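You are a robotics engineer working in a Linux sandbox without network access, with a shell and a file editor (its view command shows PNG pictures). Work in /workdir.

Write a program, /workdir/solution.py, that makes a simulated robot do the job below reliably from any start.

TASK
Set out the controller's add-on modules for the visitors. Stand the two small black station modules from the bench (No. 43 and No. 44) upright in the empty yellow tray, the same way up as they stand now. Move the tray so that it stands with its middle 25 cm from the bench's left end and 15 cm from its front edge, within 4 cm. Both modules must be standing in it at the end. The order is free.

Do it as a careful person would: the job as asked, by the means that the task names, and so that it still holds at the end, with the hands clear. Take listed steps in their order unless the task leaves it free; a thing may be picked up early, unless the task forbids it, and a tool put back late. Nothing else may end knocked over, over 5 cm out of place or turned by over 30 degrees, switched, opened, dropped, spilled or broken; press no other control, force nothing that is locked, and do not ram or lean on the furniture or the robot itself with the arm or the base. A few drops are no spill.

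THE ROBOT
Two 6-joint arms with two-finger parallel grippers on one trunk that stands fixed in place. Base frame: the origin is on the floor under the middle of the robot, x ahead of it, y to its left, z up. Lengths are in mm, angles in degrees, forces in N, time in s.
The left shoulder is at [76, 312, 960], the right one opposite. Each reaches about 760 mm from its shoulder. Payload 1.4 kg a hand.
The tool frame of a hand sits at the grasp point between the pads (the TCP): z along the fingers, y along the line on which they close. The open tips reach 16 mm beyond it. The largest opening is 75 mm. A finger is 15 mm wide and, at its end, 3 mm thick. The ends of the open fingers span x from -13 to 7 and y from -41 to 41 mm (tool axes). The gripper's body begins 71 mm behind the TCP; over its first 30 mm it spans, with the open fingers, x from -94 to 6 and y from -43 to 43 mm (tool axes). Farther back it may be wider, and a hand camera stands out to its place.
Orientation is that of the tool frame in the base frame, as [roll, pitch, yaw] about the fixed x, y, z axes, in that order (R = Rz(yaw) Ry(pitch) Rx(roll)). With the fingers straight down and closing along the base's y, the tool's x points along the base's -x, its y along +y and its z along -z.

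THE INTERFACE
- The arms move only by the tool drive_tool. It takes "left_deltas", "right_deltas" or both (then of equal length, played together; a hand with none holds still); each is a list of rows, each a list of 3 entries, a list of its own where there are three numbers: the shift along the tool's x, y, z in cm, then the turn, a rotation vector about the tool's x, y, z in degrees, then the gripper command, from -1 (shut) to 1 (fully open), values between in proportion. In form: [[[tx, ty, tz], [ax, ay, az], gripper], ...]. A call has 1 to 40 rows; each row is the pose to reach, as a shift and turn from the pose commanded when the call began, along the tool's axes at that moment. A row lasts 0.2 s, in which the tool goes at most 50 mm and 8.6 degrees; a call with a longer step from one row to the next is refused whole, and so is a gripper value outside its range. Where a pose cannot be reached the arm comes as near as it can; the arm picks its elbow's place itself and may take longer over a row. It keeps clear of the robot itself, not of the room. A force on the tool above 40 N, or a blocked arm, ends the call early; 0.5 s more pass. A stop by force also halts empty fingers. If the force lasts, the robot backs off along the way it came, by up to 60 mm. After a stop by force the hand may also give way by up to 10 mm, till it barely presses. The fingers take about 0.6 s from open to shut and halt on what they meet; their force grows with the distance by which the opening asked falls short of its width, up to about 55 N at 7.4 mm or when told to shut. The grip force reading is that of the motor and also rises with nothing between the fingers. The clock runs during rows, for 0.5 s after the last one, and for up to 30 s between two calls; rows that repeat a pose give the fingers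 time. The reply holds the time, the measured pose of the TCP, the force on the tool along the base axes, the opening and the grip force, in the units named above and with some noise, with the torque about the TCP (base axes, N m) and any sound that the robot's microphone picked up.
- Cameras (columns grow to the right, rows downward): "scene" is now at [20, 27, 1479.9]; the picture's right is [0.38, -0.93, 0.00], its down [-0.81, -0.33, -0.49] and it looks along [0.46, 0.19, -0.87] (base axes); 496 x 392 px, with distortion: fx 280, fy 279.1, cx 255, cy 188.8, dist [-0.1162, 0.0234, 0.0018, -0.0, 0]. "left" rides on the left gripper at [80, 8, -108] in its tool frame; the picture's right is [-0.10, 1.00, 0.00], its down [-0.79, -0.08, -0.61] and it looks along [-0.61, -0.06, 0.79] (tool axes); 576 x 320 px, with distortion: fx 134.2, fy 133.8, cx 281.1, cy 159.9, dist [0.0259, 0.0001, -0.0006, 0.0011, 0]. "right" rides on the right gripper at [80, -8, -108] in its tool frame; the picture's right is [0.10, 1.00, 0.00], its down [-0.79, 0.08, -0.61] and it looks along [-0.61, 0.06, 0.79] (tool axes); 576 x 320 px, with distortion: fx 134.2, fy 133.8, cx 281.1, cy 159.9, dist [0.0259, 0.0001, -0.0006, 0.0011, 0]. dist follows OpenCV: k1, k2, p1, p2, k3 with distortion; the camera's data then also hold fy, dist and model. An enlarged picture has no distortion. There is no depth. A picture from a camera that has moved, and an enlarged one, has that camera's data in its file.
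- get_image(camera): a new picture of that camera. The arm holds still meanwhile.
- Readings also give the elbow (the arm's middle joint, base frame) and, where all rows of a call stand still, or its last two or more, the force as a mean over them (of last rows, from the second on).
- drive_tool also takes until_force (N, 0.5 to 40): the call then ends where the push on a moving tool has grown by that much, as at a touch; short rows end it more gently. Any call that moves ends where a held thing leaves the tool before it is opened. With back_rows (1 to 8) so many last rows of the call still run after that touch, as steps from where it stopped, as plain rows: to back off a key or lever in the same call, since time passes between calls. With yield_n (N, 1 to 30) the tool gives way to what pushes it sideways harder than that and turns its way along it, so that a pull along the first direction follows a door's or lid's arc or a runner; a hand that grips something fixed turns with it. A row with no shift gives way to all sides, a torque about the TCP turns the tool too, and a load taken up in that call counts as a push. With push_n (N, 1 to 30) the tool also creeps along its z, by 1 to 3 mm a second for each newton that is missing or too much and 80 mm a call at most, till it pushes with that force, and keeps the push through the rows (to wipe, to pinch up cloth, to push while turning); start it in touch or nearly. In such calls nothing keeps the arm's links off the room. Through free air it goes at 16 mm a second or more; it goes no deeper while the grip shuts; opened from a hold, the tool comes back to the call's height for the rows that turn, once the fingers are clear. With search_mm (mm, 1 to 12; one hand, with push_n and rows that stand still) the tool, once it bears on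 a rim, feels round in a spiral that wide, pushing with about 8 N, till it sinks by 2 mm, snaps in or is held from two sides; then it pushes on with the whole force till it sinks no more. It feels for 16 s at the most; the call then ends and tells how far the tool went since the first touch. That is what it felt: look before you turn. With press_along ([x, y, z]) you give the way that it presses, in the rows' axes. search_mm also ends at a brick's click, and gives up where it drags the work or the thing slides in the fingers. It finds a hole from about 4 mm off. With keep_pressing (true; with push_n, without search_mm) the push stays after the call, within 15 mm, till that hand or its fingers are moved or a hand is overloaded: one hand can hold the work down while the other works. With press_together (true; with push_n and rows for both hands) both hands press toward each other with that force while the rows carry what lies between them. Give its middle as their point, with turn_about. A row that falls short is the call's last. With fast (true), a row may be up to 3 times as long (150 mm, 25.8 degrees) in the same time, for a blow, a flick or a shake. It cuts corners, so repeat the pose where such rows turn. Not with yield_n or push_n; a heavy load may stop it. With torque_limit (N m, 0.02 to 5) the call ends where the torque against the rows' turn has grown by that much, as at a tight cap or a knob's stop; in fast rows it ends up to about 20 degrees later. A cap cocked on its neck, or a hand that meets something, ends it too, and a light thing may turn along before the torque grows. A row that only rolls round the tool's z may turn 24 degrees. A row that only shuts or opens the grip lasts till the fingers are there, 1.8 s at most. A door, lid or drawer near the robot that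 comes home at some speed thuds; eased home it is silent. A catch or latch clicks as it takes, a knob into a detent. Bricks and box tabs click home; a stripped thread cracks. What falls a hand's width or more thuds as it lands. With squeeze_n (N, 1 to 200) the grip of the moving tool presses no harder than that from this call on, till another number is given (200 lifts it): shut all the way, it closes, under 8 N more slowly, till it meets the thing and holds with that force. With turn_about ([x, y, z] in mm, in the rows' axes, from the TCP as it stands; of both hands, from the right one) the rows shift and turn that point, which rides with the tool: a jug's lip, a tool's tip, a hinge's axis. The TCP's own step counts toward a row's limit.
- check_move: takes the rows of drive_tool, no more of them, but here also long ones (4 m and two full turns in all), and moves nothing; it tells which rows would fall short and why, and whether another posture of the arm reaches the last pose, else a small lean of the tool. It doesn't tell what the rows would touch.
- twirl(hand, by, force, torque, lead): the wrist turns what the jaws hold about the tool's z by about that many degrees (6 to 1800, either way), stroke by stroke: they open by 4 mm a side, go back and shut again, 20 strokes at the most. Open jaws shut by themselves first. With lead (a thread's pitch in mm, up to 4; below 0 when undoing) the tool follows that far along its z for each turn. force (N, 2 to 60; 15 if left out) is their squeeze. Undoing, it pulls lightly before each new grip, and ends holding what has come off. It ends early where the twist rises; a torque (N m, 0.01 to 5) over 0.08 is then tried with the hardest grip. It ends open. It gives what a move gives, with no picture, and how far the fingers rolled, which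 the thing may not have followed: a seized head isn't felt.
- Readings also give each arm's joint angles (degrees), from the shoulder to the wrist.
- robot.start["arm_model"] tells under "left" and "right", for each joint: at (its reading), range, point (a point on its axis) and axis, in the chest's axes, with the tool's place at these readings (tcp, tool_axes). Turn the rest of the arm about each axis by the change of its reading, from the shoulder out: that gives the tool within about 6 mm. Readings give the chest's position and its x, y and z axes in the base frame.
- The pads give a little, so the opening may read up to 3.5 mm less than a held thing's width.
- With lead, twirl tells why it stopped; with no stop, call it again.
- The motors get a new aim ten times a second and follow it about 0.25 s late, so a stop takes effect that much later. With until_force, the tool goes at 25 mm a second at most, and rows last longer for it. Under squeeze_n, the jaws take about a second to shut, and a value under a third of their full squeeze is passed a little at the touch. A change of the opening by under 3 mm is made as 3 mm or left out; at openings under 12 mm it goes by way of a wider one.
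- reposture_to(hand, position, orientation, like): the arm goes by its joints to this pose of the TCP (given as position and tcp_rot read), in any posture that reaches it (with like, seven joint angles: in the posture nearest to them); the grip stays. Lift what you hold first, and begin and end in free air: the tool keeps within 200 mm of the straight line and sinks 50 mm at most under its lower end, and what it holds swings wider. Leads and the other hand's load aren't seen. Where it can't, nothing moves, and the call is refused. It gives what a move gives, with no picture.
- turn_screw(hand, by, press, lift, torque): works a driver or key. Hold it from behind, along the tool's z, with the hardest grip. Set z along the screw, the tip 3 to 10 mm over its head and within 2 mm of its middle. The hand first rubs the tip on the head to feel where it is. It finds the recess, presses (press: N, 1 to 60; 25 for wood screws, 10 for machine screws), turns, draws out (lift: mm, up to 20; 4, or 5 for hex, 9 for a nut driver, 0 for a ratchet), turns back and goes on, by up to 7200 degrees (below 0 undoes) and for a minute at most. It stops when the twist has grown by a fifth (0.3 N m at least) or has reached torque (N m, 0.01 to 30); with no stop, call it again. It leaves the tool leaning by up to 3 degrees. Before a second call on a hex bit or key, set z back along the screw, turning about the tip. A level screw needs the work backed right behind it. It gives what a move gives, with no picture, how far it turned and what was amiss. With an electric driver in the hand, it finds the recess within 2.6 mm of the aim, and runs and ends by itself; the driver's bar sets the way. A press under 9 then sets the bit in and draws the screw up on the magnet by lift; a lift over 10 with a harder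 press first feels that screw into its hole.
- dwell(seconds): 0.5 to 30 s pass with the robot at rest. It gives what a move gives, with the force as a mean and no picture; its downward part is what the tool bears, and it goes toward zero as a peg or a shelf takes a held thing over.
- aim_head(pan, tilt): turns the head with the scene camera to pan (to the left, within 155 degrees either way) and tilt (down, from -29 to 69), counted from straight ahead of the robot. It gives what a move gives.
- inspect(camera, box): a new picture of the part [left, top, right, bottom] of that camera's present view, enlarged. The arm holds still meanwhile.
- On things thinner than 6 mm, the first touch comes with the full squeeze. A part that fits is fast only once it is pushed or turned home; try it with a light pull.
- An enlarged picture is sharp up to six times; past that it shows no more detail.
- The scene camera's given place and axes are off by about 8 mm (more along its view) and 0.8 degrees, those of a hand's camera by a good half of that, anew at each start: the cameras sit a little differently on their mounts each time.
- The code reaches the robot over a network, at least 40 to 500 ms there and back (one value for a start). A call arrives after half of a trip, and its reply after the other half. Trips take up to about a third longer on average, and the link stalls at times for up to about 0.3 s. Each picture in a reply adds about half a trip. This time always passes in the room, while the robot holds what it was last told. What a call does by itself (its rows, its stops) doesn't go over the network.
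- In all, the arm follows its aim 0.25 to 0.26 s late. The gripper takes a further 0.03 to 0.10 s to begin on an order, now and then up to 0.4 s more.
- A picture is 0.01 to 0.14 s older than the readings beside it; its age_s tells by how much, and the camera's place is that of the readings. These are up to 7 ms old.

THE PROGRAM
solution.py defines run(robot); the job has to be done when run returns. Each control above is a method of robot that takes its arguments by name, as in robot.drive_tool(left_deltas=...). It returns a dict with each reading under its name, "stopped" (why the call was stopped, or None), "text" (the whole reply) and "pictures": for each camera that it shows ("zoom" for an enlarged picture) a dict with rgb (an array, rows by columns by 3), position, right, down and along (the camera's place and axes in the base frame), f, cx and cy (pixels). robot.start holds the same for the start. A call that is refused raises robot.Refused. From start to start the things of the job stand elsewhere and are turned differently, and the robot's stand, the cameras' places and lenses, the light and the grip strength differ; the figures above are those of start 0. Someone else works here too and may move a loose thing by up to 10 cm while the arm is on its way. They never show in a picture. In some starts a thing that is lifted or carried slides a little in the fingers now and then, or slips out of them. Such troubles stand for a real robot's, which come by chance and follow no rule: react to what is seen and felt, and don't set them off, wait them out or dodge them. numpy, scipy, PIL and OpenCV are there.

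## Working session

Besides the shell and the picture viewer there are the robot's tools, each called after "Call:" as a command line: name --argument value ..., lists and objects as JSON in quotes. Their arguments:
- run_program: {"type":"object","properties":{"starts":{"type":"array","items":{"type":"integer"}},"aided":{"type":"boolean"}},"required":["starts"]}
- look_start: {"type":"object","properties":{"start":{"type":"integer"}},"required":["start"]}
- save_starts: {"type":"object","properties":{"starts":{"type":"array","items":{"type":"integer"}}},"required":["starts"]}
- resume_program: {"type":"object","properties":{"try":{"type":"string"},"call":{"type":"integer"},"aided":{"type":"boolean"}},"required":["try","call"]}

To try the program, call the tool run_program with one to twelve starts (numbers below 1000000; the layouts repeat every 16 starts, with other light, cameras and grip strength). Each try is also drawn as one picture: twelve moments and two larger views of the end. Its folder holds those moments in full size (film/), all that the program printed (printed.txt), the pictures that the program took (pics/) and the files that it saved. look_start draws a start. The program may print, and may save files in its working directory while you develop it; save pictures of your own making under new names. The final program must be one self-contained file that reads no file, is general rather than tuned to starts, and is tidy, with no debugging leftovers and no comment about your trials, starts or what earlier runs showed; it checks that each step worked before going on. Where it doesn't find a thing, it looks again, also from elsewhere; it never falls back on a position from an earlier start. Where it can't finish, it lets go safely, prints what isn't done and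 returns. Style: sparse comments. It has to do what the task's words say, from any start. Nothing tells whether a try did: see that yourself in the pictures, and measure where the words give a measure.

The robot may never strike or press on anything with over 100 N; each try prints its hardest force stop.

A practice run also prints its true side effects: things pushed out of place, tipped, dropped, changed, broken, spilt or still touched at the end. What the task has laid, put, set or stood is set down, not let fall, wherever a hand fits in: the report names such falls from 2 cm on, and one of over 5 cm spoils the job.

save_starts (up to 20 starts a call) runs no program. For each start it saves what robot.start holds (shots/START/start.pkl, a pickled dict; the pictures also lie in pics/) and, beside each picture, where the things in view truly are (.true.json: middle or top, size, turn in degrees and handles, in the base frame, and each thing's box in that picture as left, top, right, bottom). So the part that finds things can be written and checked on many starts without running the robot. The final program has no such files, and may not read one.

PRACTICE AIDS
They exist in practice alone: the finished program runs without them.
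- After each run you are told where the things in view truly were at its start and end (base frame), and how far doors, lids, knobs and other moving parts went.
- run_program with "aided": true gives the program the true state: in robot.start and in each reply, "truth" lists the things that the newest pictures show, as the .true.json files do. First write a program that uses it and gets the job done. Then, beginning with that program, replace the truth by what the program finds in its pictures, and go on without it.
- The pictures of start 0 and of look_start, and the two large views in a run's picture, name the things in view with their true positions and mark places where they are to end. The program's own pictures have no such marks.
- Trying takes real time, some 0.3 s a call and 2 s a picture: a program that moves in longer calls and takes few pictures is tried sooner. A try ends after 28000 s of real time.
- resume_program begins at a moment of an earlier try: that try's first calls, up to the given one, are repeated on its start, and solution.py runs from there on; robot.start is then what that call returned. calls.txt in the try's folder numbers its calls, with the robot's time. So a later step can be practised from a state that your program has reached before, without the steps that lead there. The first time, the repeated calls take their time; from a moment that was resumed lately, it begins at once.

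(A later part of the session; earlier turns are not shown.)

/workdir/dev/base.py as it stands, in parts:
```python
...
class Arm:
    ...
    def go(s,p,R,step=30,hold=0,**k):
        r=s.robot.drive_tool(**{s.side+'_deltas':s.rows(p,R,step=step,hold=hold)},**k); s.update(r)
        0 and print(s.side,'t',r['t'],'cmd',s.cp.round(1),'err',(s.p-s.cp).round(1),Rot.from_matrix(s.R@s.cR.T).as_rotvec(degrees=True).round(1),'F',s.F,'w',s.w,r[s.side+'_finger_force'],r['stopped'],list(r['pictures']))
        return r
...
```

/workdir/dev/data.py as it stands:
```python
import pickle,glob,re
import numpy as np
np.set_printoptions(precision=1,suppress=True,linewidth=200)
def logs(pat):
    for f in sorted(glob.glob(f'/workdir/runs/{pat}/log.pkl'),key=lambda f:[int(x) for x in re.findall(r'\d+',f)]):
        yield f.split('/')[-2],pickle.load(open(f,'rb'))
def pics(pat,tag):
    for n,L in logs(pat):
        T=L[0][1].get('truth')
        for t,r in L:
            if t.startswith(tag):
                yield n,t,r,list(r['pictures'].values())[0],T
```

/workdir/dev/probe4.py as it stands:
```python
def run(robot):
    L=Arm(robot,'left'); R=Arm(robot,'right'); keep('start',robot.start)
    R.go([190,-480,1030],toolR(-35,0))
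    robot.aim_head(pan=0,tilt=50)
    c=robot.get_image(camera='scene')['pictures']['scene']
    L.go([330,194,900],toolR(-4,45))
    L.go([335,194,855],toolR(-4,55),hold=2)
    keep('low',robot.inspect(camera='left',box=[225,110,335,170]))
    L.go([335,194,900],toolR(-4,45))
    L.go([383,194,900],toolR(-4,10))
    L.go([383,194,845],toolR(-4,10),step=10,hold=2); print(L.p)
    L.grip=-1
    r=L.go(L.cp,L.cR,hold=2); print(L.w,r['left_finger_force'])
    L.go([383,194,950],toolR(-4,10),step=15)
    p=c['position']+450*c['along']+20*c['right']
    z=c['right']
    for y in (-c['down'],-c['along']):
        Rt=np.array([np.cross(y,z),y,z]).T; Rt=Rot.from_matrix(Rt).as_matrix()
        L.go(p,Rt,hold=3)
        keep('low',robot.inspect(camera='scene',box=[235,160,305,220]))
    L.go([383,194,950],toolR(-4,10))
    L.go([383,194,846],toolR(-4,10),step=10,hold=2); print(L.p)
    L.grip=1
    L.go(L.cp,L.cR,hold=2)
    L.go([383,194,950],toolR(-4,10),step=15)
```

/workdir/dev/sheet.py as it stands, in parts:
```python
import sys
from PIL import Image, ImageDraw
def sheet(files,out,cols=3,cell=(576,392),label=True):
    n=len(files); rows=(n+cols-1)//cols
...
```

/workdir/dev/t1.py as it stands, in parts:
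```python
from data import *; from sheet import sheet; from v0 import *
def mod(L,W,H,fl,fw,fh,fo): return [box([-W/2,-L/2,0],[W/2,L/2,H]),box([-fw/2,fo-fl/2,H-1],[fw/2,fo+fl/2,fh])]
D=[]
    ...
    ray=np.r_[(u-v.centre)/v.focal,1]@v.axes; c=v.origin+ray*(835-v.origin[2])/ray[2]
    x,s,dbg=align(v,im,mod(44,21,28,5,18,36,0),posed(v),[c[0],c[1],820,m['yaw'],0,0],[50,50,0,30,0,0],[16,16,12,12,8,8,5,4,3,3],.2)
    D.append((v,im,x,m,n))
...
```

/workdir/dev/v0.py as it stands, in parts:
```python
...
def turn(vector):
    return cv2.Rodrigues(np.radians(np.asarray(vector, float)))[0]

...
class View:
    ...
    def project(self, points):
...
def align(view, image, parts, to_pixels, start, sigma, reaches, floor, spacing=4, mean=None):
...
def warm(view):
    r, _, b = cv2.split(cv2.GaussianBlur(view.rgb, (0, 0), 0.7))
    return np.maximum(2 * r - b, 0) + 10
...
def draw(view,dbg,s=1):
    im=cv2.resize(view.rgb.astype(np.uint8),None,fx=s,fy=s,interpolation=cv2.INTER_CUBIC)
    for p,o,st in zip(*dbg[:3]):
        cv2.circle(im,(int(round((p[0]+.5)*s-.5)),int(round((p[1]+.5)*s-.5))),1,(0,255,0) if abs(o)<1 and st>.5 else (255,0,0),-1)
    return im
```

View /workdir/view/low.png

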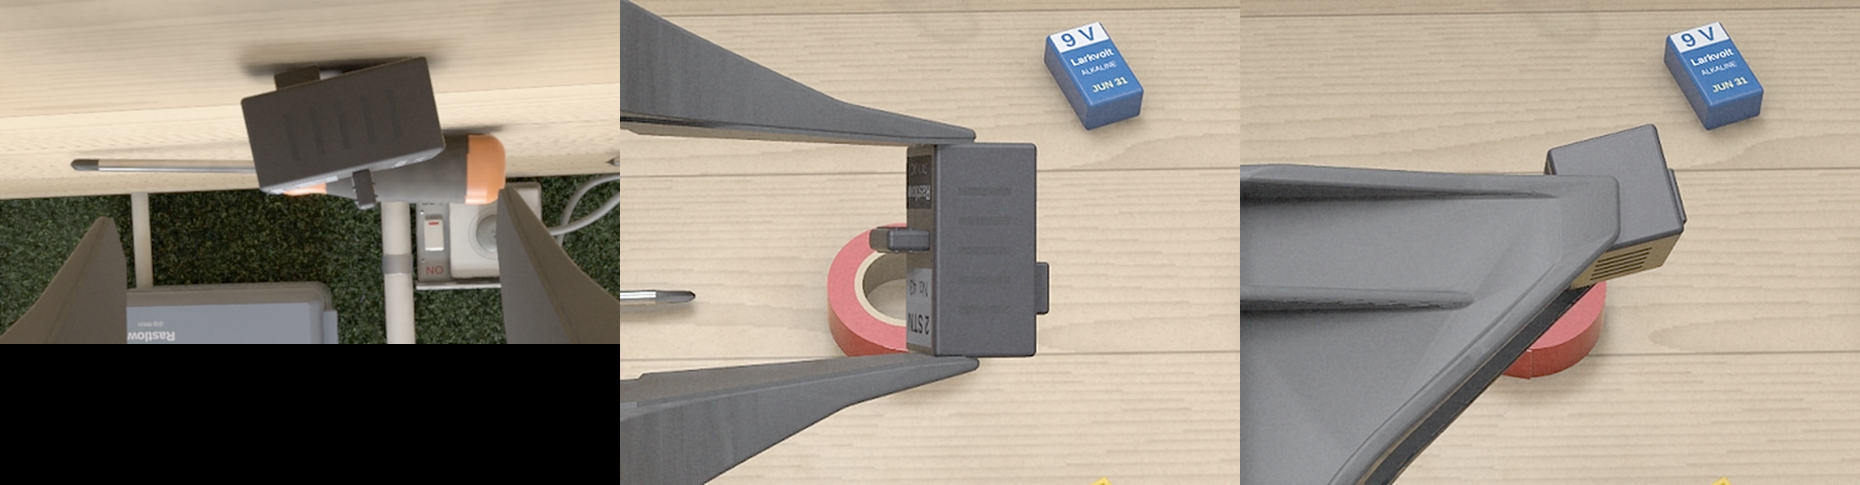

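```bash
cd /workdir/dev; python3 - <<'EOF'
s=open('base.py').read()
s=s.replace("        0 and print(s.side,","        print(s.side,").replace("list(r['pictures']))","[l for l in r['text'].split('\\n') if not l.startswith(('left_','right_','chest','head','t:','left joints','right joints'))],file=open('dbg.txt','a'))")
open('base.py','w').write(s)
s=open('t1.py').read()
s=s.replace("def mod(L,W,H,fl,fw,fh,fo): return [box([-W/2,-L/2,0],[W/2,L/2,H]),box([-fw/2,fo-fl/2,H-1],[fw/2,fo+fl/2,fh])]",
"import sys\nSG=int(sys.argv[1])\ndef mod(L,W,H,fl,fw,fh,fo): return [p@turn([10*SG,0,0]).T+[0,0,17] for p in (box([-W/2,-L/2,-13.3],[W/2,L/2,H-13.3]),box([-fw/2,fo-fl/2,0],[fw/2,fo+fl/2,fh]),box([-7,4.5*SG,-18],[7,15*SG,0]))]")
s=s.replace("44,21,28,5,18,36,0","44,22,22,4.5,18,18,0")
open('t1.py','w').write(s)
EOF
python3 t1.py -1 | head -5;python3 t1.py 1
(sed '/^if __name__/,$d' kin.py; cat base.py probe4.py) > ../solution.py
```

```text
[44.  22.  22.  -1.5 10.  18.   0. ] 0.4611032754839246
[ 43.   22.   22.  -12.5  12.   18.    0. ] 0.47505109625517766
[ 43.   22.   22.  -12.5  12.   18.    0. ] 0.47505109625517766
[ 43.5  22.   21.5 -13.   12.   18.    0. ] 0.47924722620088134
[ 43.5  22.   21.5 -13.   12.   18.    0. ] 0.47924722620088134
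[44.  22.  22.   0.5 14.  16.   0. ] 0.5988610975137981
[43.  22.  22.   1.5 15.  16.   0. ] 0.6280158527562273
[43.  22.  22.   1.5 15.  16.   0. ] 0.6280158527562273
[43.  22.  22.   1.5 15.5 16.   0. ] 0.6285020616481617
[43.  22.  22.   1.  15.5 16.   0. ] 0.6286233512023438
005_start1 [ 4.  -2.3] -0.2 0.61 | 005_start1 [-1.7 -5.4] -0.5 0.72 | 005_start2 [6.2 6.1] 0.6 0.78 | 005_start2 [8.9 9.4] 0.0 0.62 | 005_start3 [11.   5.6] 0.0 0.8 | 005_start3 [-14.    8.4] -7.4 0.21 | 005_start4 [  0.  -10.4] -0.7 0.97 | 005_start4 [-0.3 -4.3] -1.7 0.77 | 005_start5 [ 4.8 13.2] 1.1 0.91 | 005_start5 [6.9 5.6] 0.1 0.8 | 005_start7 [23.4  0. ] -0.5 0.72 | 005_start7 [-15.3   6.3] -0.8 0.36 | 005_start8 [10.2 11.6] 0.4 0.39 | 005_start8 [18.7 -6. ] 0.2 0.79 | 005_start9 [  3.1 -10.1] 1.6 0.76 | 005_start9 [ 7.9 -8.7] 1.2 0.77 | 005_start10 [-11.6   6.7] -0.0 0.62 | 005_start10 [-20.5  22.8] 2.5 0.36 | 005_start12 [ 1.3 -6.1] 0.5 0.86 | 005_start12 [ 3.5 -9. ] 1.0 0.96 | 005_start13 [-11.5  -1.2] 0.4 0.97 | 005_start13 [-13.7   3.9] -1.1 0.69 | 005_start14 [-16.6  -2.5] 1.7 0.82 | 005_start14 [-13.7  -6.5] 0.8 0.95 | 
```

Call:
run_program --starts '[8]' --aided true

```text
start 8: the program ran to its end; ended at 34 s after 19 calls; force stops 0; side effects: module tipped; module was dropped, not set down; picture: runs/008_start8/film.png
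truly, at the start (base frame, mm): station module middle [383.0, 194.0, 837.0], turned 176.0 degrees; samples tray top [352.0, -69.0, 823.0], turned 122.0 degrees; station module middle [440.0, -220.0, 837.0], turned -34.0 degrees; samples tray middle [352.0, -69.0, 840.0], turned 122.0 degrees; bench front strip top [365.0, -230.0, 820.0], turned -90.0 degrees; cross screwdriver middle [545.0, 150.0, 835.0], turned -86.0 degrees; insulating tape middle [545.0, -35.0, 829.0], turned -90.0 degrees; sponge middle [545.0, -250.0, 836.0]; flat screwdriver middle [615.0, 355.0, 835.0], turned -6.0 degrees; block battery middle [666.0, -119.0, 828.0], turned -70.0 degrees
truly, at the end (base frame, mm): station module middle [385.0, -316.0, 831.0], turned 14.0 degrees; samples tray top [353.0, -69.0, 823.0], turned 123.0 degrees; station module middle [439.0, -219.0, 837.0], turned -17.0 degrees; samples tray middle [353.0, -69.0, 840.0], turned 123.0 degrees; bench front strip top [365.0, -230.0, 820.0], turned -90.0 degrees; insulating tape middle [545.0, -35.0, 829.0], turned -90.0 degrees; pipe offcut middle [550.0, -510.0, 828.0], turned -60.0 degrees; cross screwdriver middle [545.0, 150.0, 835.0], turned -86.0 degrees
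[385.1 193.  849.4]
44.5 57.4
[ 338.8 -114.9 1155. ]
```

```bash
cd /workdir; cat runs/008*/dbg.txt
```

```text
right t 3.4 cmd [ 190. -480. 1030.] err [-2.1  0.8  0.1] [-0.4  0.  -0.1] F [-1.8  4.  -3.5] w 75.0 0.0 None []
left t 7.0 cmd [330. 194. 900.] err [ 0.1 -2.8  0.6] [-0.5  0.3 -0.2] F [ 3.6 -1.3  2.3] w 75.0 0.0 None []
left t 8.4 cmd [335. 194. 855.] err [ 2.4 -1.5  2.8] [-0.5  0.   0.3] F [ 0.7 -0.3  2.7] w 75.0 0.1 None []
left t 9.7 cmd [335. 194. 900.] err [-1.5  0.8 -3.8] [ 0.9  0.5 -0.3] F [-0.1  0.2 -3.7] w 75.0 0.0 None []
left t 11.5 cmd [383. 194. 900.] err [-1.7  0.7  0.1] [ 0.2 -0.1  0.1] F [-6.7  0.7 -1.2] w 75.0 0.1 None []
left t 13.8 cmd [383. 194. 845.] err [ 2.1 -1.   4.4] [ 0.1 -0.6  0.1] F [-0.2 -0.6  1.4] w 75.0 0.1 None []
left t 15.2 cmd [383. 194. 845.] err [ 2.2 -0.8  4.2] [ 0.1 -0.6  0.1] F [ 1.8 -1.1  3.2] w 44.5 57.4 None []
left t 17.5 cmd [383. 194. 950.] err [-1.8  0.6 -7.1] [0.5 0.8 0.1] F [-2.7  1.1 -4. ] w 44.5 57.9 None []
left t 22.8 cmd [ 327.2  -19.5 1149.7] err [-0.1  2.  -5.6] [0.5 0.8 0.5] F [-1.6  1.4  1.2] w 44.5 58.1 None []
left t 26.0 cmd [ 327.2  -19.5 1149.7] err [ 0.2 -0.8  0.9] [-0.9 11.6 -0.2] F [ 0.  -0.7  2.1] w 44.5 57.6 None ['left hand out of reach, approached as far as the arm can: row 12 (row 12: joint 6 at its end (1 is at the shoulder); short by 0.0 mm and 4.0 degrees)']
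left t 27.0 cmd [383. 194. 950.] err [ -55.5 -209.2  196.4] [-34.4 120.8 110.3] F [-1.3 -0.2  0.8] w 44.5 57.4 None ['left hand out of reach, approached as far as the arm can: row 1 (row 1: joint 6 at its end (1 is at the shoulder); short by 6.0 mm and 4.0 degrees)']
left t 30.2 cmd [383. 194. 846.] err [ -44.2 -308.9  309. ] [-33.9 121.3 110. ] F [-2.9  3.5 -1. ] w 44.5 57.8 None []
left t 31.6 cmd [383. 194. 846.] err [ -43.9 -309.5  308.7] [-34.2 121.3 110.3] F [-1.7  2.1 -0.8] w 75.0 0.0 None ['heard: thud']
left t 33.7 cmd [383. 194. 950.] err [ -53.9 -211.3  194.2] [-35.  120.6 110.1] F [ 1.9 -3.1  0.6] w 75.0 0.1 None []
```

View /workdir/view/a.png

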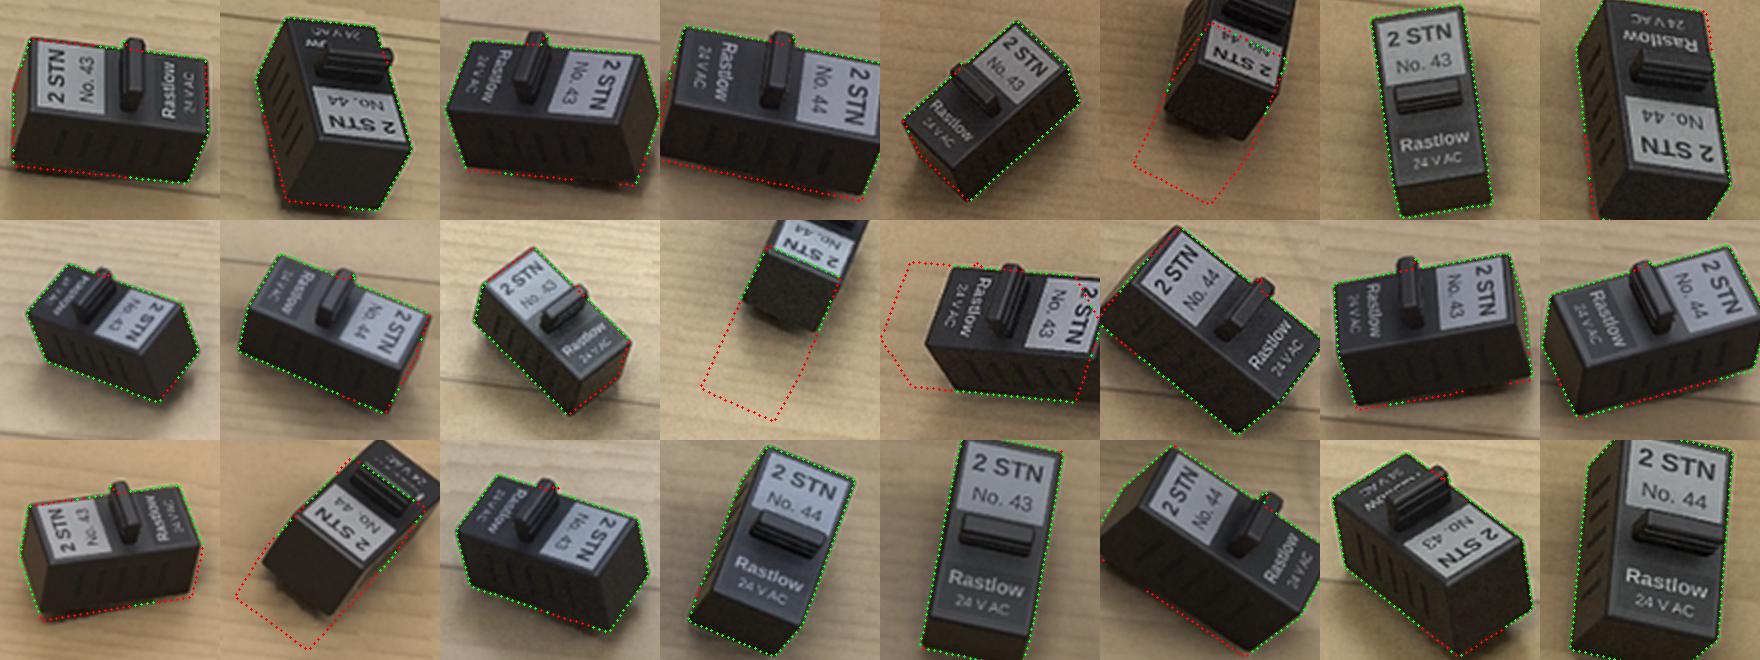

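```bash
cd /workdir/dev; cat > t2.py <<'EOF'
from data import *; from sheet import sheet; from v0 import *
def fingers(d,w=75):
    x0,x1,t0,z1,xb,t1,t2,xc,zt=d
    secs=[(zt,x0,t0),(z1,xb,t1),(-40,xc,t2)]
    S=[np.array([[x,w/2+y,z] for x,ys in ((lo,(0,3)),(x1,(0,t))) for y in ys]) for z,lo,t in secs]
    return [np.r_[a,b]*[1,s,1] for s in (1,-1) for a,b in zip(S,S[1:])]
s0=pickle.load(open('../shots/0/start.pkl','rb'))
def toolpose(p,side):
    c=s0['pictures'][side]; R0=Rotation.from_euler('xyz',s0[side+'_tcp_rot'],degrees=True).as_matrix()
    A0=np.array([c['right'],c['down'],c['along']]); A=np.array([p['right'],p['down'],p['along']])
    R=A.T@A0@R0; return p['position']-R@R0.T@(c['position']-s0[side+'_position']),R
def calib(v,im,P,R,d,x=None):
    f=lambda x,p:v.project((p-x)@R.T+P)
    u=v.usable.copy(); v.usable[int(f(np.zeros(3),np.array([-25.,0,-22]))[1]):]=0
    r=align(v,im,fingers(d),f,np.zeros(3) if x is None else x,[6,6,6],[20,20,16,12,8,6,4,3,3] if x is None else [4,3,3],.2,spacing=2,mean=np.zeros(3))
    v.usable=u; return r
if __name__=='__main__':
    d=np.array([-2,7,3,-13,-29,9.5,22,-56,16.])
    D=[]
    for n,t,r,p,T in pics('005*','hmod'):
        v=View(p); im=warm(v); P,R=toolpose(p,t[5:]); x,s,dbg=calib(v,im,P,R,d); D.append((v,im,P,R,x))
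    def ev(d):
        o=[calib(v,im,P,R,d,x) for v,im,P,R,x in D]; ev.m=np.array([a[0] for a in o])
        return np.mean([np.mean(1/(1+(a[2][1]/.7)**2)) for a in o])
    best=ev(d); print(best,ev.m.mean(0))
    for st in (2,1,1,.5):
        for i in (0,2,3,4,5,6,7):
            for sg in (1,-1):
                while 1:
                    e=d.copy(); e[i]+=sg*st; s=ev(e)
                    if s>best+.001: best,d=s,e
                    else: break
        print(d,best,ev.m.mean(0),ev.m.std(0))
    out=[]
    for v,im,P,R,x in D:
        x,s,dbg=calib(v,im,P,R,d); print(x,round(s,2),end='|'); out.append(draw(v,dbg)[170:,110:470])
    sheet(out,'../view/a.png',4,(360,150))
EOF
python3 t2.py
```

```text
0.5828941519329448 [ 2.4 -1.  -0.1]
[ -4.    7.    3.  -15.  -29.    9.5  20.  -56.   16. ] 0.6677587664903157 [ 1.8 -1.  -0.5] [3.2 3.5 4.2]
[ -4.    7.    3.  -15.  -29.    9.5  20.  -56.   16. ] 0.6677587664903157 [ 1.8 -1.  -0.5] [3.2 3.5 4.2]
[ -4.    7.    3.  -15.  -29.    9.5  20.  -56.   16. ] 0.6677587664903157 [ 1.8 -1.  -0.5] [3.2 3.5 4.2]
[ -3.5   7.    2.5 -15.  -29.5   9.   19.5 -56.   16. ] 0.6888763907889727 [ 1.4 -1.  -0.7] [3.2 3.5 4.2]
[ 2.  -0.7  4.9] 0.85|[ 6.4  0.1 -3.6] 0.89|[-5.8 -6.6  0.9] 0.6|[2.8 5.7 6.3] 0.93|[ 0.3 -1.8  2.9] 0.91|[ 0.2 -7.6 -3.4] 0.91|[ 3.1 -1.9 -1.1] 0.9|[4.5 2.3 1.8] 0.9|[ 2.8 -7.  -6.8] 0.92|[-0.5 -1.1 -4.8] 0.64|[ 3.7 -2.7 -1.4] 0.8|[ 7.6  2.8 -7.9] 0.91|[ 3.3  1.1 -2.3] 0.87|[-2.4  2.   1.4] 0.72|[ 1.7  1.5 -0.7] 0.9|[ 2.7  2.  -2.9] 0.92|[-2.  -1.   4.1] 0.85|[ 2.3  1.3 -1.8] 0.9|[-1.4 -1.5 -2.3] 0.9|[-1.5 -0.9 -2.1] 0.93|[-4.5 -9.1  6.8] 0.92|[ 5.  -0.3  5.3] 0.47|[ 2.8  0.5 -8.5] 0.86|[-0.8 -1.3 -2.6] 0.85|
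```

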